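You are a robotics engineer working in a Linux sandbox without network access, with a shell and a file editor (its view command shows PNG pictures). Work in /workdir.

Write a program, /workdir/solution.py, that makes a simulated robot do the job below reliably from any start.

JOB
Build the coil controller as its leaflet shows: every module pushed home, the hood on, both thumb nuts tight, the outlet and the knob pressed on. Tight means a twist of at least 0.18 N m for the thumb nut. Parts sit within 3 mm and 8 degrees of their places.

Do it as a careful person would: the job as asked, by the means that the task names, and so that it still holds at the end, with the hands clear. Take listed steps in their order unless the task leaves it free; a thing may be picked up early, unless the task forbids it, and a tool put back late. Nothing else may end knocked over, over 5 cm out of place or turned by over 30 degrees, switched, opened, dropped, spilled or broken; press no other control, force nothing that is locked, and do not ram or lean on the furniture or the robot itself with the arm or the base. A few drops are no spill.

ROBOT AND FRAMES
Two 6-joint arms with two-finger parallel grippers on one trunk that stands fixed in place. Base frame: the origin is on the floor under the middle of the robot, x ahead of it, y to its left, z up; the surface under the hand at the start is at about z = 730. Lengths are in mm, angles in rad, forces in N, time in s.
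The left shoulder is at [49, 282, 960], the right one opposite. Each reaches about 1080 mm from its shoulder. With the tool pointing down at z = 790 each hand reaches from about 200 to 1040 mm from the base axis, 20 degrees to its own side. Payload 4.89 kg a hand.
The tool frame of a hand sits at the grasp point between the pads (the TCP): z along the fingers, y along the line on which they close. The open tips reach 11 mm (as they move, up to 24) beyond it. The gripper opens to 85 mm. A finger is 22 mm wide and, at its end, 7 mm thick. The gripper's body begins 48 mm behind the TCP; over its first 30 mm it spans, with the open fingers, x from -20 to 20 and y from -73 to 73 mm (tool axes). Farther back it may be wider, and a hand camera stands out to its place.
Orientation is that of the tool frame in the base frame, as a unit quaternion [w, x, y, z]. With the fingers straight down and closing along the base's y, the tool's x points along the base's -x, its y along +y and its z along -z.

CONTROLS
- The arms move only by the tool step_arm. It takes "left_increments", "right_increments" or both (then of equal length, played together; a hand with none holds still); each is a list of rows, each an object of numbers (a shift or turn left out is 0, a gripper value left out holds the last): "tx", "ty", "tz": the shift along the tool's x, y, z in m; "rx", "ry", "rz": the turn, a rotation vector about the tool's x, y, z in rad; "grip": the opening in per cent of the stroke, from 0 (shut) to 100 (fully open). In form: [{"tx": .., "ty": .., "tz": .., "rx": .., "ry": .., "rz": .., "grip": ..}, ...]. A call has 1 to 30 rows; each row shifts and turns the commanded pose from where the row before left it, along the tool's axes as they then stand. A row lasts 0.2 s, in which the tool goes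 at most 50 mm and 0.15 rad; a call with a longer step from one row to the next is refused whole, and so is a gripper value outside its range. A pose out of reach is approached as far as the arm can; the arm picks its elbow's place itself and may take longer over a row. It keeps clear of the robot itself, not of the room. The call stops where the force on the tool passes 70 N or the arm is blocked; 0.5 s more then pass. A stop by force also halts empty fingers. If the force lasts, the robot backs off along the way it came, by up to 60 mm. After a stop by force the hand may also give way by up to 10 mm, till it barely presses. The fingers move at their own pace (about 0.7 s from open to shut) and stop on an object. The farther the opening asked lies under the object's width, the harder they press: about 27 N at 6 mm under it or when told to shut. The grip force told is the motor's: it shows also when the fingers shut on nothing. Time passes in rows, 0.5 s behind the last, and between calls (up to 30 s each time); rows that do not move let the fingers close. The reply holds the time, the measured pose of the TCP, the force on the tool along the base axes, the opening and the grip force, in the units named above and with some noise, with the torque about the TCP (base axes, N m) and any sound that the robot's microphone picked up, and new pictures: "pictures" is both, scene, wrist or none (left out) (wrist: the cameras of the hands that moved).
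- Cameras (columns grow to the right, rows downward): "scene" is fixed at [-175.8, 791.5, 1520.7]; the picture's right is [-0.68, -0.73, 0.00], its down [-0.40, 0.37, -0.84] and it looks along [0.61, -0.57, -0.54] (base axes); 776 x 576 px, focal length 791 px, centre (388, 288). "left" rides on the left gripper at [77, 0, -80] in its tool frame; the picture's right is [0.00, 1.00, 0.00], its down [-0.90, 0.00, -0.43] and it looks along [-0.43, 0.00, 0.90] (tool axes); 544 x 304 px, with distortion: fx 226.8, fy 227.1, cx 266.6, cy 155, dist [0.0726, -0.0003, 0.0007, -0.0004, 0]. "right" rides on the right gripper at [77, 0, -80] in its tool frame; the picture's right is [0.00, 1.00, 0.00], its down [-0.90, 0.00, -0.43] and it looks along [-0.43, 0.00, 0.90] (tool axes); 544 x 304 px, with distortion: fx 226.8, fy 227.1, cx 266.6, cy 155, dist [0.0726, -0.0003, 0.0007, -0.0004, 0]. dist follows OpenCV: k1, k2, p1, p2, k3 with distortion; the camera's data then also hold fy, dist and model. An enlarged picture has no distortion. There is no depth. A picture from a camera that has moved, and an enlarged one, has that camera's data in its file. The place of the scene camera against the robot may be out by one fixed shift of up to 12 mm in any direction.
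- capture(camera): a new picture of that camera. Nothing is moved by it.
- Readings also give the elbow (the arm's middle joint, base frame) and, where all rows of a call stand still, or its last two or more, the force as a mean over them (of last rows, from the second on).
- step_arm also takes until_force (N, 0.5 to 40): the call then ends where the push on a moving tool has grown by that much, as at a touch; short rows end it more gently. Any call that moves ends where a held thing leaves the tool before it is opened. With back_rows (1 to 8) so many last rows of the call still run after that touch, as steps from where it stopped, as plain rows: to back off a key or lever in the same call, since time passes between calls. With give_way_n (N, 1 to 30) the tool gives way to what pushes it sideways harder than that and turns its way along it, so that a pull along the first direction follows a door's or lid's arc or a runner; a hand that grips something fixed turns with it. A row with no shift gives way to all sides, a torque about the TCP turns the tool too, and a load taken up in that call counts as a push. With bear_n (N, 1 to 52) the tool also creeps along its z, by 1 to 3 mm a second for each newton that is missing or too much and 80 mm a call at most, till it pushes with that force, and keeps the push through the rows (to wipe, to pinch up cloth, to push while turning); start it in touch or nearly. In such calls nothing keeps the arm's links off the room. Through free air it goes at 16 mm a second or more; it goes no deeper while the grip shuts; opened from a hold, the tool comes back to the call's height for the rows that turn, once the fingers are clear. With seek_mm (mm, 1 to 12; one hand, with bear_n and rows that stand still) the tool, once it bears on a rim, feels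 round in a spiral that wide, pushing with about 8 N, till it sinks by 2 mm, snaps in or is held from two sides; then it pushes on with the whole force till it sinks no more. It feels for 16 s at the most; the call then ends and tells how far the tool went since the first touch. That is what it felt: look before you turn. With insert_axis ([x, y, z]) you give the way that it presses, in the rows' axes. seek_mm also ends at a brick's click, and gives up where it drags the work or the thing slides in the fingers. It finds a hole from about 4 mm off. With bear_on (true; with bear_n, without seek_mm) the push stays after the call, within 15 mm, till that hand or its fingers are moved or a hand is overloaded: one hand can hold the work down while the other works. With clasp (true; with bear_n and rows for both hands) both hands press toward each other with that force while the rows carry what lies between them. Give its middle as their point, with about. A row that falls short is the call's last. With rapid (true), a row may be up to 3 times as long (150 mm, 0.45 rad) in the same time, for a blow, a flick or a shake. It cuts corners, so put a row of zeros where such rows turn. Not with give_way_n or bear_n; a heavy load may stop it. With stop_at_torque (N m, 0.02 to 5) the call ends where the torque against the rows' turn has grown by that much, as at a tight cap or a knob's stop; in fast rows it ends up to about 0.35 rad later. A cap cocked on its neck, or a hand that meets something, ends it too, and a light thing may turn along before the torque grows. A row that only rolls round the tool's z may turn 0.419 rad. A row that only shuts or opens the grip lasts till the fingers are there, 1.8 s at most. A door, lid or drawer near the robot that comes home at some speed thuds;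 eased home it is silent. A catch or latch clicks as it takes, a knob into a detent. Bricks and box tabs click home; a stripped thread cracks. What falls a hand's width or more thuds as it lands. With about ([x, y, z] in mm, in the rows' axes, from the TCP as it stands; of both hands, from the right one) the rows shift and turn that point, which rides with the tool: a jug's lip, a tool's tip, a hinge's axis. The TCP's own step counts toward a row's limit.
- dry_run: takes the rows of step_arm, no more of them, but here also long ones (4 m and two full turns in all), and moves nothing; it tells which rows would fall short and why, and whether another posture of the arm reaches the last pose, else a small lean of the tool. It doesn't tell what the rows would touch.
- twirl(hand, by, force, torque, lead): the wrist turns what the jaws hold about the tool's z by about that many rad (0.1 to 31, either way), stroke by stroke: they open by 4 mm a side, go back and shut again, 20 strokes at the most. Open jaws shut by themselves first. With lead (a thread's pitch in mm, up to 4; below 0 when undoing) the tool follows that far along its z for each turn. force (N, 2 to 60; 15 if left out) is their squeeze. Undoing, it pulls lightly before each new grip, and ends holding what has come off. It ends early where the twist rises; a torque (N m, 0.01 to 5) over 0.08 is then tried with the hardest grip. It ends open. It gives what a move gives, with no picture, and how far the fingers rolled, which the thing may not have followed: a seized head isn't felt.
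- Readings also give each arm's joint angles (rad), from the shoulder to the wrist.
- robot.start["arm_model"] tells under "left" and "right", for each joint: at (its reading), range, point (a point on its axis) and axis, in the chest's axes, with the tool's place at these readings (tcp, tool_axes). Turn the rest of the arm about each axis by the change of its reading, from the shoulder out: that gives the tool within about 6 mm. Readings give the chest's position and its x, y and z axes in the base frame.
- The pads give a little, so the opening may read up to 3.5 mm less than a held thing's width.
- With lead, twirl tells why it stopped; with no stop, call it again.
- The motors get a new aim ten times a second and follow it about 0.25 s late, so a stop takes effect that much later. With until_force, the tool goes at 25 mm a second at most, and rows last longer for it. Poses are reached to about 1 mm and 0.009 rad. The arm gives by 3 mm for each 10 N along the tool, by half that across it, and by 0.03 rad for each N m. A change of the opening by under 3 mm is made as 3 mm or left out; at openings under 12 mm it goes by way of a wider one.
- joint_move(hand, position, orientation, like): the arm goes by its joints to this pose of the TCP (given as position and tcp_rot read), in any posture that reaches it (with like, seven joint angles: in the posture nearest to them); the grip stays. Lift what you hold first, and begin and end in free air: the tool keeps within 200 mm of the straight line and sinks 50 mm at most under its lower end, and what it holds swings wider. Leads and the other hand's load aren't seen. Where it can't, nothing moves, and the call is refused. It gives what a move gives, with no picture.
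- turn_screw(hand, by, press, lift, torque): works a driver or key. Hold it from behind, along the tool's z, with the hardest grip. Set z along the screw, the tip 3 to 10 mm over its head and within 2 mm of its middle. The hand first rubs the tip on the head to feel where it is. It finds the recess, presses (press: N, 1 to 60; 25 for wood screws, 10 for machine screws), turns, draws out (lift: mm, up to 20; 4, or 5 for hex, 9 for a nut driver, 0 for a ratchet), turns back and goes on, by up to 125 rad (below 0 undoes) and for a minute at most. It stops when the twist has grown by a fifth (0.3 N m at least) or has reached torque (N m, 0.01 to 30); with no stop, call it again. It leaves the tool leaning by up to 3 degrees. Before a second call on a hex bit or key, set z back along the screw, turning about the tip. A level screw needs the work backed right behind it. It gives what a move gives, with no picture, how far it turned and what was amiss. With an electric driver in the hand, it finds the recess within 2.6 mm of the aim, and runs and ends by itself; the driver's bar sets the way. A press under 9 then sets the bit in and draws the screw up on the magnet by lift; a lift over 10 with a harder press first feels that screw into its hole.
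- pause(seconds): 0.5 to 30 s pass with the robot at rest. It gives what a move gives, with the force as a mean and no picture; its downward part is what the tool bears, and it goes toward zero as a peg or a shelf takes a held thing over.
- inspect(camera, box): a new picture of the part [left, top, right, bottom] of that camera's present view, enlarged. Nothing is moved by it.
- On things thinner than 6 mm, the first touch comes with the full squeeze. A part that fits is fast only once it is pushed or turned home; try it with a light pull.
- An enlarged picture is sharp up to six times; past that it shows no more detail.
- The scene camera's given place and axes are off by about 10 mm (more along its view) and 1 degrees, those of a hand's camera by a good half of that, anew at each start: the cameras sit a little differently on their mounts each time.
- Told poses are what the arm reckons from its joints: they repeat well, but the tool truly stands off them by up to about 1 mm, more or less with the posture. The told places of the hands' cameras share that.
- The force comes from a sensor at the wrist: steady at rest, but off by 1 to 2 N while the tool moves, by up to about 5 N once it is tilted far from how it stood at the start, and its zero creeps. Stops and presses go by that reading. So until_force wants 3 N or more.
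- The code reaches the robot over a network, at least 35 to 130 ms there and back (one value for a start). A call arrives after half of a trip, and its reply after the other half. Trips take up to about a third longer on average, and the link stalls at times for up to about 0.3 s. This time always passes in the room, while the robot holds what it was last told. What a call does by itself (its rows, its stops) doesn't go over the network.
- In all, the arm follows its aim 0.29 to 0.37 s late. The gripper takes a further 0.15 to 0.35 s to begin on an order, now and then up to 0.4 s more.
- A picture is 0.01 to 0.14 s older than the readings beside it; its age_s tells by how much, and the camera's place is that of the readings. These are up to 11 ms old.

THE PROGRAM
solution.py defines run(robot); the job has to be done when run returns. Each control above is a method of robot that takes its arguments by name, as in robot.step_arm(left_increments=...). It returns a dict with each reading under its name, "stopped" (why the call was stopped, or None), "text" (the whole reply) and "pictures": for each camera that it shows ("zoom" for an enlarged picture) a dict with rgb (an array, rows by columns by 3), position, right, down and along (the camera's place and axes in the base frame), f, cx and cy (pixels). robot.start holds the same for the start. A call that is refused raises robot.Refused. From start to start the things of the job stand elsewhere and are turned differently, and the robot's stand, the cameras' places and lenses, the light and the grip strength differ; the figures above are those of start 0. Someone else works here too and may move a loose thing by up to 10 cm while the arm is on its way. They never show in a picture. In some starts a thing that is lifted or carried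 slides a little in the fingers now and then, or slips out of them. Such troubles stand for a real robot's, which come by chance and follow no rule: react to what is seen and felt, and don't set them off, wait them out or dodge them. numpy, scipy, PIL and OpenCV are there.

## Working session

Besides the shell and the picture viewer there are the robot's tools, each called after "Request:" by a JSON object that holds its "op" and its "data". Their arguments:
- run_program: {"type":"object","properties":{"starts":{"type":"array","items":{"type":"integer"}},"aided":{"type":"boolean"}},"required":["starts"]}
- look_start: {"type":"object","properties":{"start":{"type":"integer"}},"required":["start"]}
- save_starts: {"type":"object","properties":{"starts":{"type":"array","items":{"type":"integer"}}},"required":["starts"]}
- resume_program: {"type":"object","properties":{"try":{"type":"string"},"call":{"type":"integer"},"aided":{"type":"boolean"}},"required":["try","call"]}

Start 0 reads:
time_s: 0.0
left_position: [587.0, 243.7, 991.9]
left_tcp_rot: [0.0, 0.0, 1.0, 0.0]
left_force: [0.0, 0.0, 0.0]
left_moment: [0.0, 0.0, 0.0]
left_finger_gap: 85.2
left_gripper_force: 0.1
left_joint angles: [0.079, 0.178, 0.0, 1.772, 1.948, 1.571, 0.079]
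left_elbow: [133.8, 407.0, 1377.7]
right_position: [507.6, -237.8, 1054.4]
right_tcp_rot: [0.0, 0.0, 1.0, 0.0]
right_force: [0.0, 0.0, 0.0]
right_moment: [0.0, 0.0, 0.0]
right_finger_gap: 85.2
right_gripper_force: 0.1
right_joint angles: [0.106, -0.04, 0.0, 1.84, 1.798, 1.571, 0.106]
right_elbow: [41.9, -414.9, 1385.0]
chest position: [-0.0, 0.0, 959.9]
chest axes: [[1.0, 0.0, 0.0], [0.0, 1.0, 0.0], [0.0, 0.0, 1.0]]
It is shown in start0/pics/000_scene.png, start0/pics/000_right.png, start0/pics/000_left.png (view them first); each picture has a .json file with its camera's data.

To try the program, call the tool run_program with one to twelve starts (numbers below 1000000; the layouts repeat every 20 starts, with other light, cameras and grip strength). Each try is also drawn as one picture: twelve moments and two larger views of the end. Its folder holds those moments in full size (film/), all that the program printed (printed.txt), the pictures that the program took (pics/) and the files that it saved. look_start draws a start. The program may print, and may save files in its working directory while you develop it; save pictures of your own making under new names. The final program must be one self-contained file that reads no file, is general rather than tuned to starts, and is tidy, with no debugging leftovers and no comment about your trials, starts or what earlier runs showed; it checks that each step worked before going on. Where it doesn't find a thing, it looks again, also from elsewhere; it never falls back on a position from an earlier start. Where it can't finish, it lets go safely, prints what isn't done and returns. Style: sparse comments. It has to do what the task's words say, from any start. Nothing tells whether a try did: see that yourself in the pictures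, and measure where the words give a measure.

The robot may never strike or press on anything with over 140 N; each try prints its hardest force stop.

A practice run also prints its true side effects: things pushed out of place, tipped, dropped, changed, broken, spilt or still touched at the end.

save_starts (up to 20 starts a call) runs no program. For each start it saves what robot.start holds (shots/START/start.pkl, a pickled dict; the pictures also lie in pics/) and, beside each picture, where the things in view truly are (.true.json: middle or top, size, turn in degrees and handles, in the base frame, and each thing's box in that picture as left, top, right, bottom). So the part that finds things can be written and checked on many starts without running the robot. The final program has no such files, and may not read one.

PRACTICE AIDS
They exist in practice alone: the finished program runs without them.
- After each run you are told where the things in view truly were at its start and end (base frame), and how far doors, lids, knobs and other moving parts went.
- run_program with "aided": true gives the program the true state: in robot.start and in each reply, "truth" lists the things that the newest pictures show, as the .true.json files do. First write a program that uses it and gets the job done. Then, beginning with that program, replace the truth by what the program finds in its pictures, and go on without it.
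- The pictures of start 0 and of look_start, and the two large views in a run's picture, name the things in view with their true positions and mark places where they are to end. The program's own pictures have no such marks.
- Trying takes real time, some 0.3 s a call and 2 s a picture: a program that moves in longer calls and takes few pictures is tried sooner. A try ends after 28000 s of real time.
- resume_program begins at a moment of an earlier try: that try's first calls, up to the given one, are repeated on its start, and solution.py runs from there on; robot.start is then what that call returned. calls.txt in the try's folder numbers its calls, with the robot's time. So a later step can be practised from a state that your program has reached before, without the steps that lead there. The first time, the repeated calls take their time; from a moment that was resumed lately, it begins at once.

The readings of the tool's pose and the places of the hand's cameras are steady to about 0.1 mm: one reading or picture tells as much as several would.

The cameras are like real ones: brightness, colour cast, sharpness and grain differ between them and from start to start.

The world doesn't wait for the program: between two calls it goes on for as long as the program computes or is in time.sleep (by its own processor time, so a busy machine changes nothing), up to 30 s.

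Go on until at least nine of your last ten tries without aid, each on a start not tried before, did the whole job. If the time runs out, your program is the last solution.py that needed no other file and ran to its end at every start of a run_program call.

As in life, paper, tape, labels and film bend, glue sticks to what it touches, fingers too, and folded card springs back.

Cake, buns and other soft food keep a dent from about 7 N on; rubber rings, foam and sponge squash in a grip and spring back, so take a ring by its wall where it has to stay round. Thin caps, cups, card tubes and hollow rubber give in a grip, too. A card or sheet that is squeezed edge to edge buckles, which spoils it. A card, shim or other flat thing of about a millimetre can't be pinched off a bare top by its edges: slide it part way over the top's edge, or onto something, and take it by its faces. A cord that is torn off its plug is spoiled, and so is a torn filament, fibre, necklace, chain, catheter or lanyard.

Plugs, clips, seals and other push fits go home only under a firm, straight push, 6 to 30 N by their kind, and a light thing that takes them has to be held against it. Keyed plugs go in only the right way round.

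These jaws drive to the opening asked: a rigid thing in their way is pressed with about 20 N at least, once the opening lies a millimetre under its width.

```bash
cd /workdir; ls -laR . | head -50; cat start0/pics/*.json; nproc; free -g; python3 -c "import cv2, scipy, numpy; print(cv2.__version__, scipy.__version__, numpy.__version__)"
```

```text
.:
total 16
drwxr-xr-x  4 agent agent 4096 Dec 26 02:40 .
drwxr-xr-x 22 root  root  4096 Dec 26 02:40 ..
drwxr-xr-x  2 agent agent 4096 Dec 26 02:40 pics
drwxr-xr-x  3 agent agent 4096 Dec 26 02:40 start0

./pics:
total 8
drwxr-xr-x 2 agent agent 4096 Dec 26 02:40 .
drwxr-xr-x 4 agent agent 4096 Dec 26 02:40 ..

./start0:
total 12
drwxr-xr-x 3 agent agent 4096 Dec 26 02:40 .
drwxr-xr-x 4 agent agent 4096 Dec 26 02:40 ..
drwxr-xr-x 2 agent agent 4096 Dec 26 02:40 pics

./start0/pics:
total 1060
drwxr-xr-x 2 agent agent   4096 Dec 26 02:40 .
drwxr-xr-x 3 agent agent   4096 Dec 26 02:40 ..
-rw-r--r-- 1 agent agent    273 Jan  1  1970 000_left.json
-rw-r--r-- 1 agent agent 253074 Jan  1  1970 000_left.png
-rw-r--r-- 1 agent agent    270 Jan  1  1970 000_right.json
-rw-r--r-- 1 agent agent 216102 Jan  1  1970 000_right.png
-rw-r--r-- 1 agent agent    196 Jan  1  1970 000_scene.json
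-rw-r--r-- 1 agent agent 593662 Jan  1  1970 000_scene.png
{"position": [510.6, 242.9, 1072.6], "right": [-0.0012, 1.0, -0.0002], "down": [0.9022, 0.0012, 0.4312], "along": [0.4312, 0.0004, -0.9022], "f": 226.8, "cx": 266.6, "cy": 155.0, "fy": 227.1, "dist": [0.0726, -0.0003, 0.0007, -0.0004, 0], "model": "radial", "age_s": 0.105}{"position": [430.6, -237.3, 1134.5], "right": [-0.001, 1.0, -0.0003], "down": [0.9018, 0.001, 0.432], "along": [0.432, 0.0001, -0.9018], "f": 226.8, "cx": 266.6, "cy": 155.0, "fy": 227.1, "dist": [0.0726, -0.0003, 0.0007, -0.0004, 0], "model": "radial", "age_s": 0.129}{"position": [-175.8, 791.5, 1520.7], "right": [-0.6823, -0.731, 0.0], "down": [-0.3962, 0.3698, -0.8404], "along": [0.6144, -0.5734, -0.542], "f": 791.3, "cx": 388.0, "cy": 288.0, "age_s": 0.109}2
               total        used        free      shared  buff/cache   available
Mem:               3           0           3           0           0           3
Swap:              0           0           0
4.12.0 1.16.1 2.3.5
```

View /workdir/start0/pics/000_scene.png

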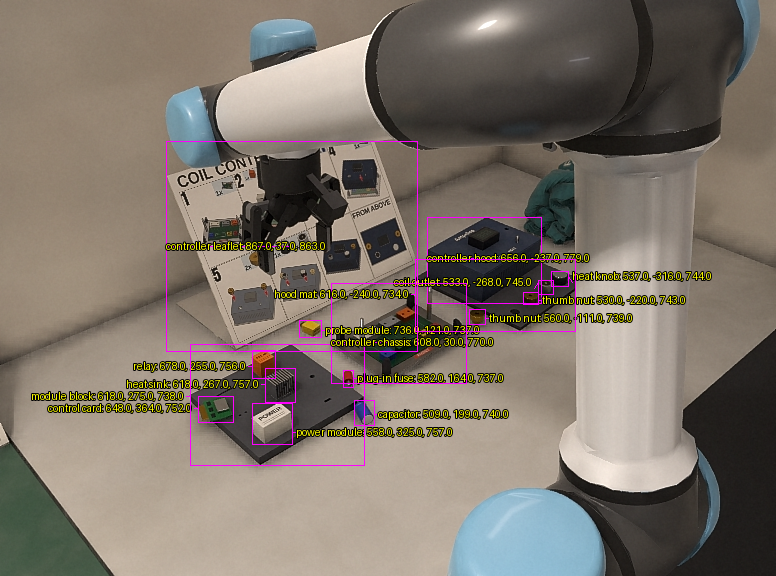

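View /workdir/start0/pics/000_left.png

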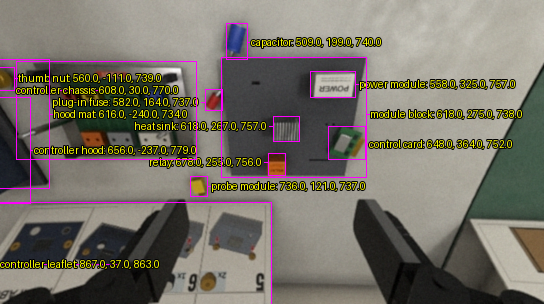

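View /workdir/start0/pics/000_right.png

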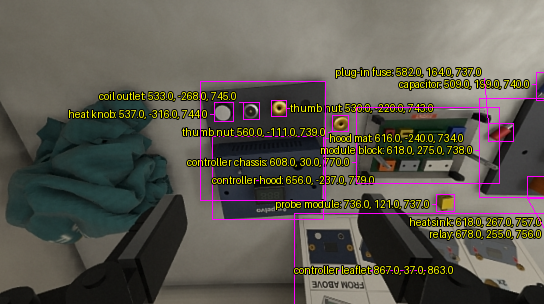

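Request:
{"op": "save_starts", "data": {"starts": [0,1,2,3,4,5,6,7,8,9,10,11,12,13,14,15,16,17,18,19]}}

```text
shots/0: start.pkl, pics/000_scene.true.json, pics/000_right.true.json, pics/000_left.true.json
shots/1: start.pkl, pics/000_scene.true.json, pics/000_right.true.json, pics/000_left.true.json
shots/2: start.pkl, pics/000_scene.true.json, pics/000_right.true.json, pics/000_left.true.json
shots/3: start.pkl, pics/000_scene.true.json, pics/000_right.true.json, pics/000_left.true.json
shots/4: start.pkl, pics/000_scene.true.json, pics/000_right.true.json, pics/000_left.true.json
shots/5: start.pkl, pics/000_scene.true.json, pics/000_right.true.json, pics/000_left.true.json
shots/6: start.pkl, pics/000_scene.true.json, pics/000_right.true.json, pics/000_left.true.json
shots/7: start.pkl, pics/000_scene.true.json, pics/000_right.true.json, pics/000_left.true.json
shots/8: start.pkl, pics/000_scene.true.json, pics/000_right.true.json, pics/000_left.true.json
shots/9: start.pkl, pics/000_scene.true.json, pics/000_right.true.json, pics/000_left.true.json
shots/10: start.pkl, pics/000_scene.true.json, pics/000_right.true.json, pics/000_left.true.json
shots/11: start.pkl, pics/000_scene.true.json, pics/000_right.true.json, pics/000_left.true.json
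shots/12: start.pkl, pics/000_scene.true.json, pics/000_right.true.json, pics/000_left.true.json
shots/13: start.pkl, pics/000_scene.true.json, pics/000_right.true.json, pics/000_left.true.json
shots/14: start.pkl, pics/000_scene.true.json, pics/000_right.true.json, pics/000_left.true.json
shots/15: start.pkl, pics/000_scene.true.json, pics/000_right.true.json, pics/000_left.true.json
shots/16: start.pkl, pics/000_scene.true.json, pics/000_right.true.json, pics/000_left.true.json
shots/17: start.pkl, pics/000_scene.true.json, pics/000_right.true.json, pics/000_left.true.json
shots/18: start.pkl, pics/000_scene.true.json, pics/000_right.true.json, pics/000_left.true.json
shots/19: start.pkl, pics/000_scene.true.json, pics/000_right.true.json, pics/000_left.true.json
```

```bash
cd /workdir; ls -R shots/0; python3 -c "
import json,pickle
for o in json.load(open('shots/0/pics/000_scene.true.json')): print(o)
s=pickle.load(open('shots/0/start.pkl','rb'))
for k,v in s.items():
    if k!='pictures': print(k,':',v)
print({k:{a:(b if a!='rgb' else b.shape) for a,b in v.items()} for k,v in s['pictures'].items()})
"
```

```text
shots/0:
pics
start.pkl

shots/0/pics:
000_left.json
000_left.png
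000_left.true.json
000_right.json
000_right.png
000_right.true.json
000_scene.json
000_scene.png
000_scene.true.json
time_s
things
stopped : None
text : time_s: 0.0
left_position: [587.0, 243.7, 991.9]
left_tcp_rot: [0.0, 0.0, 1.0, 0.0]
left_force: [0.0, 0.0, 0.0]
left_moment: [0.0, 0.0, 0.0]
left_finger_gap: 85.2
left_gripper_force: 0.1
left_joint angles: [0.079, 0.178, 0.0, 1.772, 1.948, 1.571, 0.079]
left_elbow: [133.8, 407.0, 1377.7]
right_position: [507.6, -237.8, 1054.4]
right_tcp_rot: [0.0, 0.0, 1.0, 0.0]
right_force: [0.0, 0.0, 0.0]
right_moment: [0.0, 0.0, 0.0]
right_finger_gap: 85.2
right_gripper_force: 0.1
right_joint angles: [0.106, -0.04, 0.0, 1.84, 1.798, 1.571, 0.106]
right_elbow: [41.9, -414.9, 1385.0]
chest position: [-0.0, 0.0, 959.9]
chest axes: [[1.0, 0.0, 0.0], [0.0, 1.0, 0.0], [0.0, 0.0, 1.0]]
time_s : 0.0
left_position : [587.0, 243.7, 991.9]
left_tcp_rot : [0.0, 0.0, 1.0, 0.0]
left_force : [0.0, 0.0, 0.0]
left_moment : [0.0, 0.0, 0.0]
left_finger_gap : 85.2
left_gripper_force : 0.1
left_joint angles : [0.079, 0.178, 0.0, 1.772, 1.948, 1.571, 0.079]
left_elbow : [133.8, 407.0, 1377.7]
right_position : [507.6, -237.8, 1054.4]
right_tcp_rot : [0.0, 0.0, 1.0, 0.0]
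right_force : [0.0, 0.0, 0.0]
right_moment : [0.0, 0.0, 0.0]
right_finger_gap : 85.2
right_gripper_force : 0.1
right_joint angles : [0.106, -0.04, 0.0, 1.84, 1.798, 1.571, 0.106]
right_elbow : [41.9, -414.9, 1385.0]
chest position : [-0.0, 0.0, 959.9]
chest axes : [[1.0, 0.0, 0.0], [0.0, 1.0, 0.0], [0.0, 0.0, 1.0]]
arm_model : {'left': {'at': [0.07906, 0.1775, 0.0, 1.77064, 1.94761, 1.57045, 0.07941], 'range': [[-2.96706, 2.96706], [-1.65806, 1.95477], [0.0, 0.0], [0.03491, 2.86234], [-1.15192, 4.76475], [-2.96706, 2.96706], [-3.05433, 3.05433]], 'point': [[60.0, 420.0, 0.0], [49.1, 282.4, 0.0], [49.1, 282.4, 0.0], [134.2, 407.1, 418.3], [497.5, 378.3, 273.9], [487.5, 251.7, 273.9], [587.1, 243.7, 173.8]], 'axis': [[0.0, 0.0, -1.0], [0.079, 0.9969, 0.0], [0.0, 0.0, 0.0], [0.079, 0.9969, 0.0], [-0.079, -0.9969, 0.0], [0.9969, -0.079, -0.0005], [0.0006, 0.0004, 1.0]], 'slides': [False, False, False, False, False, False, False], 'tcp': [587.0, 243.7, 31.8], 'tool_axes': [[-1.0, -0.0002, 0.0006], [-0.0002, 1.0, -0.0004], [-0.0006, -0.0004, -1.0]]}, 'right': {'at': [0.10577, -0.04102, 0.0, 1.83923, 1.79856, 1.57097, 0.10577], 'range': [[-2.96706, 2.96706], [-1.65806, 1.95477], [0.0, 0.0], [0.03491, 2.86234], [-1.15192, 4.76475], [-2.96706, 2.96706], [-3.05433, 3.05433]], 'point': [[60.0, -420.0, 0.0], [45.4, -282.8, 0.0], [45.4, -282.8, 0.0], [41.9, -414.9, 424.6], [421.7, -374.5, 336.3], [408.3, -248.2, 336.3], [507.8, -237.7, 236.3]], 'axis': [[0.0, 0.0, 1.0], [-0.1057, 0.9944, 0.0], [0.0, 0.0, 0.0], [-0.1057, 0.9944, 0.0], [0.1057, -0.9944, 0.0], [-0.9944, -0.1057, -0.0003], [0.0004, -0.0001, -1.0]], 'slides': [False, False, False, False, False, False, False], 'tcp': [507.8, -237.7, 94.3], 'tool_axes': [[-1.0, -0.0001, -0.0004], [-0.0001, 1.0, -0.0001], [0.0004, -0.0001, -1.0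]]}}
{'scene': {'position': array([-175.8,  791.5, 1520.7]), 'right': array([-0.6823, -0.731 ,  0.    ]), 'down': array([-0.3962,  0.3698, -0.8404]), 'along': array([ 0.6144, -0.5734, -0.542 ]), 'f': 791.3, 'cx': 388.0, 'cy': 288.0, 'age_s': 0.109, 'rgb': (576, 776, 3)}, 'right': {'position': array([ 430.6, -237.3, 1134.5]), 'right': array([-1.e-03,  1.e+00, -3.e-04]), 'down': array([0.9018, 0.001 , 0.432 ]), 'along': array([ 4.320e-01,  1.000e-04, -9.018e-01]), 'f': 226.8, 'cx': 266.6, 'cy': 155.0, 'fy': 227.1, 'dist': array([ 0.0726, -0.0003,  0.0007, -0.0004,  0.    ]), 'model': 'radial', 'age_s': 0.129, 'rgb': (304, 544, 3)}, 'left': {'position': array([ 510.6,  242.9, 1072.6]), 'right': array([-1.2e-03,  1.0e+00, -2.0e-04]), 'down': array([0.9022, 0.0012, 0.4312]), 'along': array([ 4.312e-01,  4.000e-04, -9.022e-01]), 'f': 226.8, 'cx': 266.6, 'cy': 155.0, 'fy': 227.1, 'dist': array([ 0.0726, -0.0003,  0.0007, -0.0004,  0.    ]), 'model': 'radial', 'age_s': 0.105, 'rgb': (304, 544, 3)}}
```

```bash
cd /workdir; python3 -c "
import json,pickle
for o in json.load(open('shots/0/pics/000_scene.true.json'))['things']: print(o)
for s in range(20):
    d={}
    for c in ['scene','left','right']:
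        for o in json.load(open(f'shots/{s}/pics/000_{c}.true.json'))['things']:
            d[(o['name'],tuple(o.get('middle',o.get('top'))))]=o
    print(s, len(d))
"
```

```text
{'name': 'controller hood', 'centre': [656.0, -237.0, 779.0], 'size': [180.0, 130.0, 80.0], 'yaw': -86.0, 'tilt': 0, 'foot_top_z': [739.0, 819.0], 'box': [427, 217, 541, 303]}
{'name': 'power module', 'centre': [558.0, 325.0, 757.0], 'size': [48.0, 28.0, 40.0], 'yaw': -90.0, 'tilt': 0, 'foot_top_z': [737.0, 777.0], 'box': [252, 403, 292, 444]}
{'name': 'heat sink', 'centre': [618.0, 267.0, 757.0], 'size': [34.0, 26.0, 41.0], 'yaw': -90.0, 'tilt': 0, 'foot_top_z': [737.0, 778.0], 'box': [265, 368, 295, 402]}
{'name': 'relay', 'centre': [678.0, 255.0, 756.0], 'size': [26.0, 24.0, 39.0], 'yaw': -90.0, 'tilt': 0, 'foot_top_z': [737.0, 776.0], 'box': [252, 350, 275, 378]}
{'name': 'capacitor', 'centre': [509.0, 199.0, 740.0], 'size': [20.0, 20.0, 39.0], 'yaw': 72.0, 'tilt': 90, 'foot_top_z': [730.0, 750.0], 'box': [354, 400, 374, 425]}
{'name': 'control card', 'centre': [648.0, 364.0, 752.0], 'size': [46.0, 12.0, 42.0], 'yaw': -19.0, 'tilt': 90, 'foot_top_z': [746.0, 758.0], 'box': [198, 396, 233, 422]}
{'name': 'probe module', 'centre': [736.0, 121.0, 737.0], 'size': [20.0, 15.0, 35.0], 'yaw': -79.0, 'tilt': 90, 'foot_top_z': [730.0, 745.0], 'box': [299, 320, 321, 337]}
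{'name': 'plug-in fuse', 'centre': [582.0, 164.0, 737.0], 'size': [15.0, 15.0, 31.0], 'yaw': -37.0, 'tilt': 90, 'foot_top_z': [730.0, 745.0], 'box': [343, 370, 353, 387]}
{'name': 'thumb nut', 'centre': [560.0, -111.0, 739.0], 'size': [26.0, 26.0, 18.0], 'yaw': -68.0, 'tilt': 0, 'foot_top_z': [730.0, 748.0], 'box': [469, 309, 485, 324]}
{'name': 'thumb nut', 'centre': [530.0, -220.0, 743.0], 'size': [26.0, 26.0, 18.0], 'yaw': 94.0, 'tilt': 0, 'foot_top_z': [734.0, 752.0], 'box': [523, 292, 538, 304]}
{'name': 'coil outlet', 'centre': [533.0, -268.0, 745.0], 'size': [25.0, 25.0, 22.0], 'yaw': -86.0, 'tilt': 0, 'foot_top_z': [734.0, 756.0], 'box': [538, 280, 553, 294]}
{'name': 'heat knob', 'centre': [537.0, -316.0, 744.0], 'size': [30.0, 30.0, 20.0], 'yaw': -86.0, 'tilt': 0, 'foot_top_z': [734.0, 754.0], 'box': [551, 271, 568, 286]}
{'name': 'module block', 'centre': [618.0, 275.0, 738.0], 'size': [190.0, 180.0, 16.0], 'yaw': -90.0, 'tilt': 0, 'foot_top_z': [730.0, 746.0], 'box': [190, 344, 364, 465]}
{'name': 'controller chassis', 'centre': [608.0, 30.0, 770.0], 'size': [186.0, 136.0, 81.0], 'yaw': -90.0, 'tilt': 0, 'foot_top_z': [730.0, 811.0], 'box': [331, 283, 466, 383]}
{'name': 'hood mat', 'centre': [616.0, -240.0, 734.0], 'size': [210.0, 240.0, 9.0], 'yaw': -86.0, 'tilt': 0, 'foot_top_z': [730.0, 739.0], 'box': [415, 259, 575, 331]}
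{'name': 'controller leaflet', 'centre': [867.0, 37.0, 863.0], 'size': [420.0, 193.0, 265.0], 'yaw': -90.0, 'tilt': 0, 'foot_top_z': [730.0, 995.0], 'box': [166, 141, 417, 351]}Traceback (most recent call last):
  File "<string>", line 8, in <module>
    d[(o['name'],tuple(o.get('middle',o.get('top'))))]=o
                 ~~~~~^^^^^^^^^^^^^^^^^^^^^^^^^^^^^^
TypeError: 'NoneType' object is not iterable
```

```bash
cd /workdir; python3 -c "
from PIL import Image
for k in range(2):
    W=Image.new('RGB',(776*2,576*2+0))
    for i in range(4):
        W.paste(Image.open(f'shots/{k*4+i+1}/pics/000_scene.png'),((i%2)*776,(i//2)*576))
    W.save(f'/tmp/m{k}.png')
"
```

```text
(no output)
```

View /tmp/m0.png

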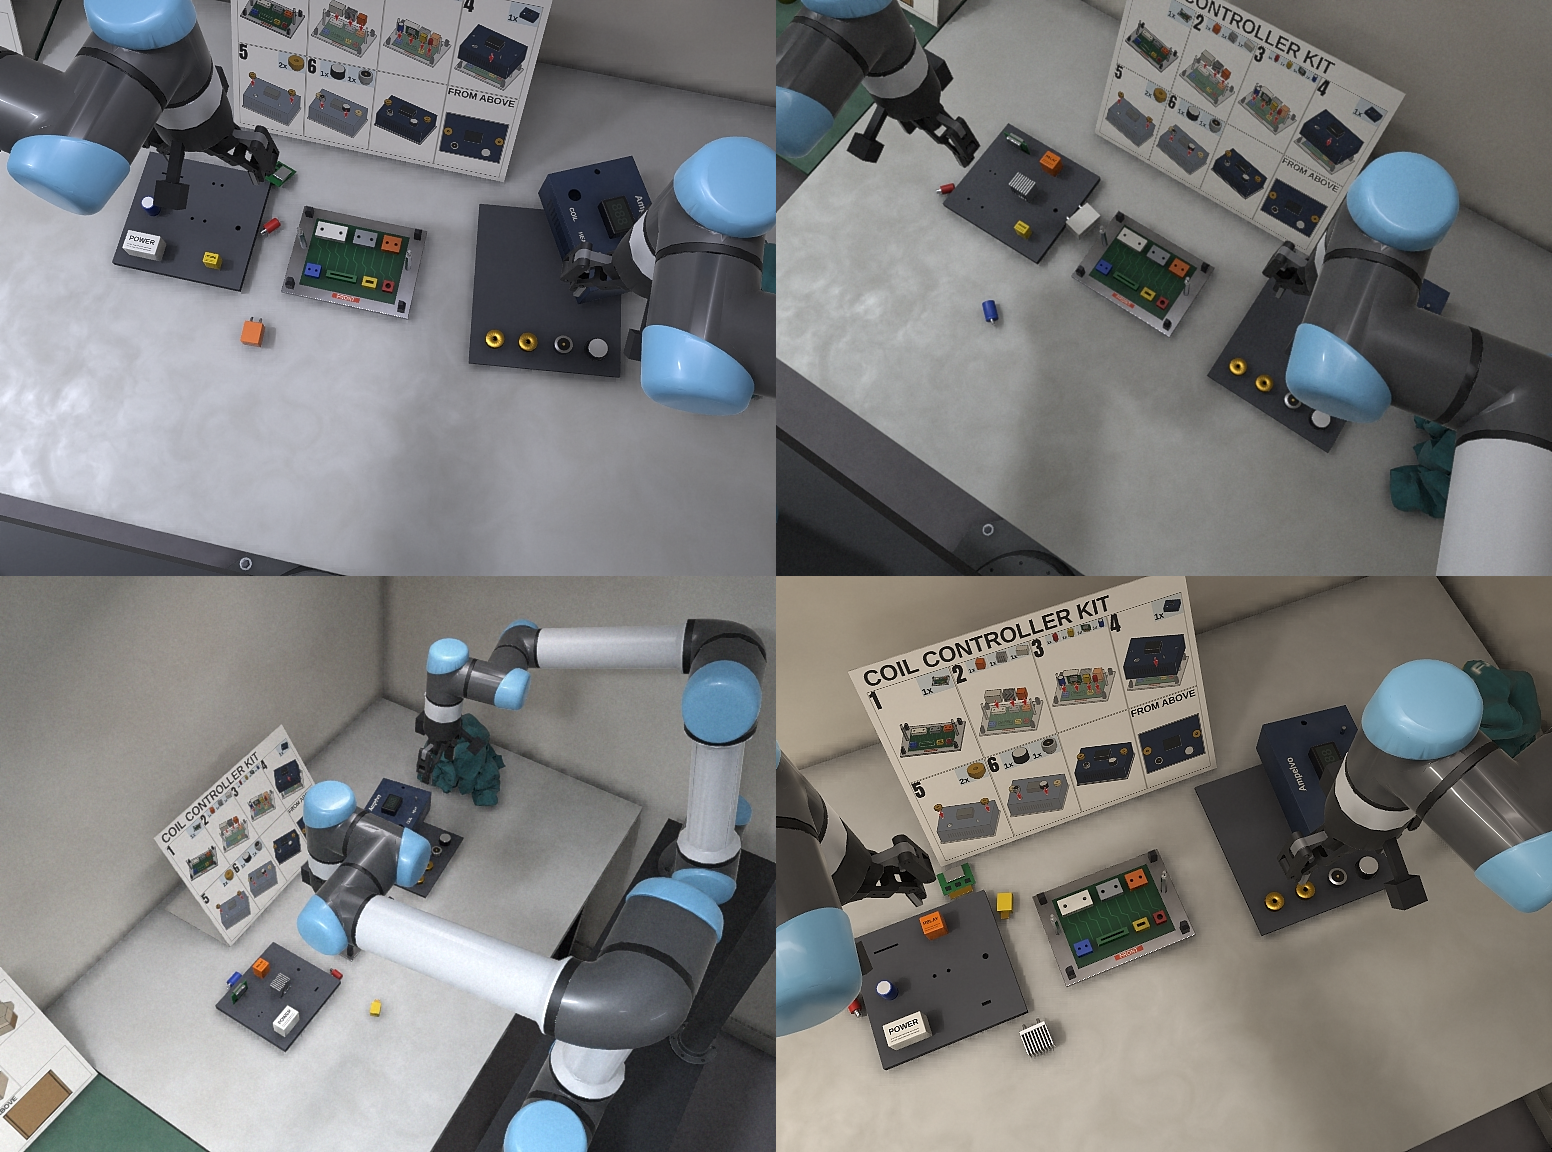

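```bash
cd /workdir; cat > truth.py <<'E'
import json
def truth(s):
    d={}
    for c in ['scene','left','right']:
        for o in json.load(open(f'/workdir/shots/{s}/pics/000_{c}.true.json'))['things']:
            d[(o['name'],tuple(o['centre']))]=o
    return list(d.values())
E
python3 -c "
from truth import truth
import collections
by=collections.defaultdict(list)
for s in range(20):
    for o in truth(s): by[o['name']].append((s,o))
for n,l in by.items():
    print(n, set(tuple(o['size']) for s,o in l), set(k for s,o in l for k in o))
    print('  ',' | '.join('%d: %d,%d,%d y%d t%d'%(s,*o['centre'],o['yaw'],o['tilt']) for s,o in l))
"; python3 -c "
import pickle
for s in range(20):
    d=pickle.load(open(f'/workdir/shots/{s}/start.pkl','rb'))
    p=d['pictures']
    print(s,d['left_position'],d['left_tcp_rot'],d['right_position'],d['right_tcp_rot'],d['chest position'],p['scene']['position'],p['scene']['f'],p['scene']['rgb'].shape,p['left']['f'],p['left']['rgb'].shape,p['left']['dist'][0],p['right']['f'])
"
```

```text
controller hood {(180.0, 130.0, 80.0)} {'tilt', 'name', 'centre', 'size', 'foot_top_z', 'yaw', 'box'}
   0: 656,-237,779 y-86 t0 | 1: 723,-311,777 y-153 t4 | 2: 772,-275,777 y2 t4 | 3: 732,-211,779 y-80 t0 | 4: 726,-270,778 y-5 t4 | 5: 766,-270,779 y108 t0 | 6: 765,-328,777 y-159 t4 | 7: 675,-208,779 y-95 t0 | 8: 736,-235,776 y25 t5 | 9: 784,-267,777 y160 t4 | 10: 669,-125,779 y-90 t0 | 11: 663,-248,779 y-89 t0 | 12: 738,-279,779 y174 t5 | 13: 709,-241,779 y-2 t0 | 14: 696,-289,778 y89 t4 | 15: 730,-362,776 y20 t5 | 16: 713,-257,779 y100 t0 | 17: 721,-108,778 y180 t4 | 18: 686,-303,778 y176 t4 | 19: 671,-273,779 y96 t0
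power module {(48.0, 28.0, 40.0)} {'tilt', 'name', 'centre', 'size', 'foot_top_z', 'yaw', 'box'}
   0: 558,325,757 y-90 t0 | 1: 558,325,757 y-90 t0 | 2: 677,212,746 y-12 t97 | 3: 608,375,757 y-90 t0 | 4: 608,375,757 y-90 t0 | 5: 609,306,746 y-107 t97 | 6: 608,325,757 y-90 t0 | 7: 558,325,757 y-90 t0 | 8: 608,425,757 y-90 t0 | 9: 608,375,757 y-90 t0 | 10: 558,425,757 y-90 t0 | 11: 558,325,757 y-90 t0 | 12: 558,325,757 y-90 t0 | 13: 608,375,757 y-90 t0 | 14: 558,225,757 y-90 t0 | 15: 608,275,757 y-90 t0 | 16: 751,231,757 y14 t0 | 17: 608,375,757 y-90 t0 | 18: 558,325,757 y-90 t0 | 19: 558,325,757 y-90 t0
heat sink {(34.0, 26.0, 41.0)} {'tilt', 'name', 'centre', 'size', 'foot_top_z', 'yaw', 'box'}
   0: 618,267,757 y-90 t0 | 1: 755,323,743 y117 t90 | 2: 668,317,757 y-90 t0 | 3: 668,317,757 y-90 t0 | 4: 543,230,743 y-88 t90 | 5: 718,267,757 y-90 t0 | 6: 668,267,757 y-90 t0 | 7: 618,267,757 y-90 t0 | 8: 764,260,743 y87 t90 | 9: 668,317,757 y-90 t0 | 10: 585,246,743 y175 t90 | 11: 618,267,757 y-90 t0 | 12: 527,159,743 y170 t90 | 13: 668,317,757 y-90 t0 | 14: 618,167,757 y-90 t0 | 15: 668,217,757 y-90 t0 | 16: 785,99,743 y20 t90 | 17: 668,317,757 y-90 t0 | 18: 618,267,757 y-90 t0 | 19: 613,391,743 y100 t90
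relay {(26.0, 24.0, 39.0)} {'tilt', 'name', 'centre', 'size', 'foot_top_z', 'yaw', 'box'}
   0: 678,255,756 y-90 t0 | 1: 475,145,742 y-87 t90 | 2: 728,305,756 y-90 t0 | 3: 728,305,756 y-90 t0 | 4: 728,305,756 y-90 t0 | 5: 851,207,742 y-98 t90 | 6: 564,169,742 y-105 t90 | 7: 731,316,742 y-2 t90 | 8: 728,355,756 y-90 t0 | 9: 780,291,742 y107 t90 | 10: 678,355,756 y-90 t0 | 11: 759,295,742 y-20 t90 | 12: 678,255,756 y-90 t0 | 13: 761,210,742 y-94 t90 | 14: 654,333,742 y-176 t90 | 15: 728,205,756 y-90 t0 | 16: 728,305,756 y-90 t0 | 17: 781,178,742 y-8 t90 | 18: 678,255,756 y-90 t0 | 19: 725,262,745 y119 t100
capacitor {(20.0, 20.0, 39.0)} {'tilt', 'name', 'centre', 'size', 'foot_top_z', 'yaw', 'box'}
   0: 509,199,740 y72 t90 | 1: 618,335,756 y-90 t0 | 2: 471,242,740 y50 t90 | 3: 768,353,740 y-180 t90 | 4: 668,385,756 y-90 t0 | 5: 529,240,740 y93 t90 | 6: 668,335,756 y-90 t0 | 7: 700,160,740 y151 t90 | 8: 782,412,740 y63 t90 | 9: 844,376,740 y-132 t90 | 10: 760,425,740 y7 t90 | 11: 726,182,740 y-5 t90 | 12: 772,355,740 y-160 t90 | 13: 668,385,756 y-90 t0 | 14: 618,235,756 y-90 t0 | 15: 668,285,756 y-90 t0 | 16: 514,331,740 y63 t90 | 17: 612,215,740 y-149 t90 | 18: 618,335,756 y-90 t0 | 19: 618,335,756 y-90 t0
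control card {(46.0, 12.0, 42.0)} {'tilt', 'name', 'centre', 'size', 'foot_top_z', 'yaw', 'box'}
   0: 648,364,752 y-19 t90 | 1: 718,176,742 y-20 t90 | 2: 728,375,758 y-90 t0 | 3: 728,375,758 y-90 t0 | 4: 787,261,736 y-89 t90 | 5: 778,325,758 y-90 t0 | 6: 728,325,758 y-90 t0 | 7: 678,325,758 y-90 t0 | 8: 728,425,758 y-90 t0 | 9: 674,426,744 y-180 t117 | 10: 678,425,758 y-90 t0 | 11: 678,325,758 y-90 t0 | 12: 678,325,758 y-90 t0 | 13: 728,375,758 y-90 t0 | 14: 717,120,744 y125 t106 | 15: 728,275,758 y-90 t0 | 16: 728,375,758 y-90 t0 | 17: 728,375,758 y-90 t0 | 18: 678,325,758 y-90 t0 | 19: 678,325,758 y-90 t0
probe module {(20.0, 15.0, 35.0)} {'tilt', 'name', 'centre', 'size', 'foot_top_z', 'yaw', 'box'}
   0: 736,121,737 y-79 t90 | 1: 558,225,754 y-90 t0 | 2: 608,275,754 y-90 t0 | 3: 484,239,737 y-156 t90 | 4: 727,211,737 y70 t90 | 5: 658,225,754 y-90 t0 | 6: 608,225,754 y-90 t0 | 7: 471,230,737 y9 t90 | 8: 608,325,754 y-90 t0 | 9: 509,201,737 y-2 t90 | 10: 721,256,737 y53 t90 | 11: 558,225,754 y-90 t0 | 12: 516,263,737 y-176 t90 | 13: 526,257,737 y8 t90 | 14: 512,195,737 y-42 t90 | 15: 447,173,737 y158 t90 | 16: 552,214,737 y88 t90 | 17: 782,255,737 y160 t90 | 18: 487,234,737 y143 t90 | 19: 438,249,737 y-172 t90
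plug-in fuse {(15.0, 15.0, 31.0)} {'tilt', 'name', 'centre', 'size', 'foot_top_z', 'yaw', 'box'}
   0: 582,164,737 y-37 t90 | 1: 632,164,737 y-39 t90 | 2: 603,436,737 y-41 t90 | 3: 600,217,737 y171 t90 | 4: 672,435,737 y10 t90 | 5: 718,207,752 y-90 t0 | 6: 568,347,737 y98 t90 | 7: 721,212,737 y-54 t90 | 8: 562,296,737 y-73 t90 | 9: 668,257,752 y-90 t0 | 10: 515,326,737 y-132 t90 | 11: 514,221,737 y-159 t90 | 12: 603,386,737 y81 t90 | 13: 668,435,737 y59 t90 | 14: 505,21,738 y-114 t90 | 15: 731,116,737 y-145 t90 | 16: 668,257,752 y-90 t0 | 17: 564,356,737 y-116 t90 | 18: 618,207,752 y-90 t0 | 19: 618,207,752 y-90 t0
thumb nut {(26.0, 26.0, 18.0)} {'tilt', 'name', 'centre', 'size', 'foot_top_z', 'yaw', 'box'}
   0: 560,-111,739 y-68 t0 | 0: 530,-220,743 y94 t0 | 1: 536,-187,743 y97 t0 | 1: 541,-233,743 y97 t0 | 2: 605,-126,743 y89 t0 | 2: 605,-172,743 y89 t0 | 3: 585,-94,743 y95 t0 | 3: 589,-140,743 y95 t0 | 4: 589,-128,743 y89 t0 | 4: 588,-174,743 y89 t0 | 5: 734,-117,739 y-138 t3 | 5: 642,-203,743 y89 t0 | 6: 592,-185,743 y90 t0 | 6: 600,-118,739 y14 t0 | 7: 533,-153,743 y90 t0 | 7: 533,-199,743 y90 t0 | 8: 547,-36,739 y152 t4 | 8: 590,-106,743 y90 t0 | 9: 591,-133,743 y91 t0 | 9: 592,-179,743 y91 t0 | 10: 544,-53,743 y90 t0 | 10: 544,-99,743 y90 t0 | 11: 536,-180,743 y91 t0 | 11: 537,-226,743 y91 t0 | 12: 535,-166,743 y91 t0 | 12: 666,-122,739 y140 t4 | 13: 592,-117,743 y89 t0 | 13: 591,-163,743 y89 t0 | 14: 535,-250,743 y90 t0 | 14: 534,-296,743 y90 t0 | 15: 597,-188,743 y85 t0 | 15: 592,-234,743 y85 t0 | 16: 601,-95,743 y87 t0 | 16: 599,-141,743 y87 t0 | 17: 583,-103,743 y90 t0 | 17: 583,-149,743 y90 t0 | 18: 537,-163,743 y87 t0 | 18: 534,-209,743 y87 t0 | 19: 538,-161,743 y91 t0 | 19: 498,-121,739 y-90 t4
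coil outlet {(25.0, 25.0, 22.0)} {'tilt', 'name', 'centre', 'size', 'foot_top_z', 'yaw', 'box'}
   0: 533,-268,745 y-86 t0 | 1: 547,-281,745 y-83 t0 | 2: 604,-220,745 y-91 t0 | 3: 593,-188,745 y-85 t0 | 4: 587,-222,745 y-91 t0 | 5: 641,-251,745 y-91 t0 | 6: 591,-279,745 y-90 t0 | 7: 561,-111,741 y6 t0 | 8: 590,-154,745 y-90 t0 | 9: 593,-227,745 y-89 t0 | 10: 544,-147,745 y-90 t0 | 11: 539,-274,745 y-89 t0 | 12: 537,-260,745 y-89 t0 | 13: 591,-211,745 y-91 t0 | 14: 534,-344,745 y-90 t0 | 15: 588,-282,745 y-95 t0 | 16: 597,-189,745 y-93 t0 | 17: 583,-197,745 y-90 t0 | 18: 532,-256,745 y-93 t0 | 19: 539,-255,745 y-89 t0
heat knob {(30.0, 30.0, 20.0)} {'tilt', 'name', 'centre', 'size', 'foot_top_z', 'yaw', 'box'}
   0: 537,-316,744 y-86 t0 | 1: 553,-328,744 y-83 t0 | 2: 604,-268,744 y-91 t0 | 3: 597,-236,744 y-85 t0 | 4: 586,-270,744 y-91 t0 | 5: 639,-299,744 y-91 t0 | 6: 591,-327,744 y-90 t0 | 7: 533,-295,744 y-90 t0 | 8: 589,-202,744 y-90 t0 | 9: 594,-275,744 y-89 t0 | 10: 544,-195,744 y-90 t0 | 11: 540,-322,744 y-89 t0 | 12: 537,-308,744 y-89 t0 | 13: 590,-259,744 y-91 t0 | 14: 533,-392,744 y-90 t0 | 15: 583,-330,744 y-95 t0 | 16: 595,-237,744 y-93 t0 | 17: 583,-245,744 y-90 t0 | 18: 529,-304,744 y-93 t0 | 19: 539,-303,744 y-89 t0
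module block {(190.0, 180.0, 16.0)} {'tilt', 'name', 'centre', 'size', 'foot_top_z', 'yaw', 'box'}
   0: 618,275,738 y-90 t0 | 1: 618,275,738 y-90 t0 | 2: 668,325,738 y-90 t0 | 3: 668,325,738 y-90 t0 | 4: 668,325,738 y-90 t0 | 5: 718,275,738 y-90 t0 | 6: 668,275,738 y-90 t0 | 7: 618,275,738 y-90 t0 | 8: 668,375,738 y-90 t0 | 9: 668,325,738 y-90 t0 | 10: 618,375,738 y-90 t0 | 11: 618,275,738 y-90 t0 | 12: 618,275,738 y-90 t0 | 13: 668,325,738 y-90 t0 | 14: 618,175,738 y-90 t0 | 15: 668,225,738 y-90 t0 | 16: 668,325,738 y-90 t0 | 17: 668,325,738 y-90 t0 | 18: 618,275,738 y-90 t0 | 19: 618,275,738 y-90 t0
controller chassis {(186.0, 136.0, 81.0)} {'tilt', 'name', 'centre', 'size', 'foot_top_z', 'yaw', 'box'}
   0: 608,30,770 y-90 t0 | 1: 608,30,770 y-90 t0 | 2: 658,80,770 y-90 t0 | 3: 658,80,770 y-90 t0 | 4: 658,80,770 y-90 t0 | 5: 708,30,770 y-90 t0 | 6: 658,30,770 y-90 t0 | 7: 608,30,770 y-90 t0 | 8: 658,130,770 y-90 t0 | 9: 658,80,770 y-90 t0 | 10: 608,130,770 y-90 t0 | 11: 608,30,770 y-90 t0 | 12: 608,30,770 y-90 t0 | 13: 658,80,770 y-90 t0 | 14: 608,-70,770 y-90 t0 | 15: 658,-20,770 y-90 t0 | 16: 658,80,770 y-90 t0 | 17: 658,80,770 y-90 t0 | 18: 608,30,770 y-90 t0 | 19: 608,30,770 y-90 t0
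hood mat {(210.0, 240.0, 9.0)} {'tilt', 'name', 'centre', 'size', 'foot_top_z', 'yaw', 'box'}
   0: 616,-240,734 y-86 t0 | 1: 629,-248,734 y-83 t0 | 2: 690,-199,734 y-91 t0 | 3: 676,-159,734 y-85 t0 | 4: 672,-202,734 y-91 t0 | 5: 726,-231,734 y-91 t0 | 6: 676,-257,734 y-90 t0 | 7: 618,-225,734 y-90 t0 | 8: 675,-132,734 y-90 t0 | 9: 678,-203,734 y-89 t0 | 10: 629,-125,734 y-90 t0 | 11: 623,-249,734 y-89 t0 | 12: 621,-236,734 y-89 t0 | 13: 676,-190,734 y-91 t0 | 14: 619,-322,734 y-90 t0 | 15: 675,-268,734 y-95 t0 | 16: 683,-171,734 y-93 t0 | 17: 668,-175,734 y-90 t0 | 18: 618,-239,734 y-93 t0 | 19: 624,-232,734 y-89 t0
controller leaflet {(420.0, 193.0, 265.0)} {'tilt', 'name', 'centre', 'size', 'foot_top_z', 'yaw', 'box'}
   0: 867,37,863 y-90 t0 | 7: 870,131,863 y-91 t0 | 11: 870,15,863 y-90 t0 | 14: 873,-40,863 y-90 t0 | 18: 871,66,863 y-90 t0
0 [587.0, 243.7, 991.9] [0.0, 0.0, 1.0, 0.0] [507.6, -237.8, 1054.4] [0.0, 0.0, 1.0, 0.0] [-0.0, 0.0, 959.9] [-175.8  791.5 1520.7] 791.3 (576, 776, 3) 226.8 (304, 544, 3) 0.0726 226.8
1 [595.8, 172.0, 1016.3] [0.0, 0.0, 1.0, 0.0] [549.9, -289.7, 1002.0] [0.0, 0.0, 1.0, 0.0] [0.1, -0.1, 960.0] [ 268.5  -96.  1795.1] 769.3 (576, 776, 3) 226.8 (304, 544, 3) 0.0726 226.8
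2 [598.7, 356.8, 972.0] [-0.002, 0.0, 1.0, 0.002] [646.9, -172.7, 1021.8] [0.0, -0.001, 1.0, 0.0] [0.0, 0.0, 960.0] [ 366.9 -141.8 1763.9] 673.9 (576, 776, 3) 226.8 (304, 544, 3) 0.0726 226.8
3 [526.1, 299.5, 1078.2] [0.0, 0.001, 1.0, 0.0] [603.5, -180.9, 1022.5] [0.0, 0.0, 1.0, 0.0] [0.0, 0.1, 959.9] [  26.7  941.1 2182.7] 791.3 (576, 776, 3) 226.8 (304, 544, 3) 0.0726 226.8
4 [641.4, 313.2, 1071.3] [0.0, 0.0, 1.0, -0.001] [541.9, -142.4, 1000.0] [0.0, 0.0, 1.0, 0.0] [0.1, -0.0, 959.9] [ 330.1  159.6 1765.7] 791.3 (576, 776, 3) 226.8 (304, 544, 3) 0.0726 226.8
5 [522.8, 201.6, 1021.3] [0.0, 0.0, 1.0, 0.001] [665.0, -217.6, 984.3] [0.0, 0.0, 1.0, 0.0] [0.1, 0.1, 960.0] [ 489.   710.8 1354.6] 635.9 (576, 776, 3) 226.8 (304, 544, 3) 0.0726 226.8
6 [611.6, 277.3, 1038.6] [0.001, 0.0, 1.0, 0.0] [645.5, -278.6, 1069.8] [0.0, 0.0, 1.0, 0.0] [0.1, 0.1, 960.1] [ 213.1  680.7 1345.4] 661.3 (576, 776, 3) 226.8 (304, 544, 3) 0.0726 226.8
7 [680.2, 254.9, 1050.6] [-0.001, 0.002, 1.0, 0.0] [596.2, -274.8, 1062.9] [0.0, 0.0, 1.0, 0.0] [0.1, -0.1, 960.0] [  37.7  590.9 1328.8] 791.3 (576, 776, 3) 226.8 (304, 544, 3) 0.0726 226.8
8 [535.1, 262.2, 1072.7] [0.0, 0.0, 1.0, 0.0] [553.1, -91.6, 1041.9] [0.0, 0.0, 1.0, 0.0] [0.2, -0.0, 960.1] [ 107.2  908.  1688.6] 791.3 (576, 776, 3) 226.8 (304, 544, 3) 0.0726 226.8
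9 [597.8, 309.1, 1075.8] [0.0, -0.001, 1.0, 0.0] [679.6, -308.8, 1038.8] [0.0, 0.0, 1.0, 0.0] [-0.1, -0.1, 960.0] [ 232.1  752.2 1435.4] 791.3 (576, 776, 3) 226.8 (304, 544, 3) 0.0726 226.8
10 [580.1, 354.6, 1058.4] [0.0, 0.001, 1.0, 0.0] [589.7, -151.4, 1016.4] [0.0, 0.0, 1.0, 0.0] [-0.2, -0.1, 960.1] [  58.4  664.5 1333.1] 760.1 (576, 776, 3) 226.8 (304, 544, 3) 0.0726 226.8
11 [588.5, 227.5, 1009.1] [0.0, 0.0, 1.0, 0.0] [563.4, -220.1, 1077.7] [0.0, 0.0, 1.0, 0.0] [0.0, 0.2, 960.0] [ 131.3  600.9 1332.3] 706.2 (576, 776, 3) 226.8 (304, 544, 3) 0.0726 226.8
12 [573.6, 285.8, 1007.0] [0.0, -0.001, 1.0, 0.0] [646.5, -271.8, 1030.8] [0.0, 0.0, 1.0, 0.0] [0.1, 0.1, 960.2] [ -51.9  934.3 1526.2] 791.3 (576, 776, 3) 226.8 (304, 544, 3) 0.0726 226.8
13 [650.7, 367.8, 1071.0] [0.0, 0.0, 1.0, 0.0] [624.9, -193.4, 1000.8] [0.0, -0.001, 1.0, 0.0] [0.0, 0.1, 960.2] [ 224.7  710.1 1447.5] 791.3 (576, 776, 3) 226.8 (304, 544, 3) 0.0726 226.8
14 [518.4, 214.8, 1073.1] [0.0, 0.0, 1.0, 0.0] [604.0, -230.0, 1021.8] [0.0, 0.0, 1.0, 0.0] [0.2, 0.0, 959.9] [ 211.3 -629.8 1456. ] 791.3 (576, 776, 3) 226.8 (304, 544, 3) 0.0726 226.8
15 [580.7, 190.5, 990.1] [0.0, 0.0, 1.0, 0.0] [657.9, -261.9, 1004.4] [0.0, 0.0, 1.0, 0.0] [-0.0, -0.0, 960.2] [ 396.  -119.1 1831.4] 699.9 (576, 776, 3) 226.8 (304, 544, 3) 0.0726 226.8
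16 [558.8, 226.1, 1014.5] [0.0, 0.0, 1.0, 0.0] [624.4, -191.5, 1026.5] [0.0, 0.0, 1.0, 0.0] [-0.1, 0.1, 959.9] [  37.   543.1 1364.6] 791.1 (576, 776, 3) 226.8 (304, 544, 3) 0.0726 226.8
17 [540.4, 317.1, 1018.7] [0.0, 0.0, 1.0, 0.0] [541.3, -144.7, 974.8] [0.0, 0.0, 1.0, 0.0] [-0.1, -0.1, 959.9] [ 346.2   66.4 1686.3] 734.2 (576, 776, 3) 226.8 (304, 544, 3) 0.0726 226.8
18 [555.3, 239.5, 1018.5] [0.0, 0.0, 1.0, 0.0] [619.1, -191.5, 1014.9] [0.0, 0.0, 1.0, 0.0] [0.0, 0.0, 959.8] [-131.4  864.2 1498.5] 791.3 (576, 776, 3) 226.8 (304, 544, 3) 0.0726 226.8
19 [627.4, 240.4, 990.7] [0.0, 0.0, 1.0, 0.0] [700.2, -290.4, 982.6] [0.0, -0.002, 1.0, 0.0] [-0.1, 0.0, 960.1] [ -13.8  633.7 1348.6] 791.3 (576, 776, 3) 226.8 (304, 544, 3) 0.0726 226.8Traceback (most recent call last):
  File "<string>", line 8, in <module>
    print(n, set(tuple(o['size']) for s,o in l), set(k for s,o in l for k in o))
             ~~~^^^^^^^^^^^^^^^^^^^^^^^^^^^^^^^
  File "<string>", line 8, in <genexpr>
    print(n, set(tuple(o['size']) for s,o in l), set(k for s,o in l for k in o))
                       ~^^^^^^^^
KeyError: 'size'
```

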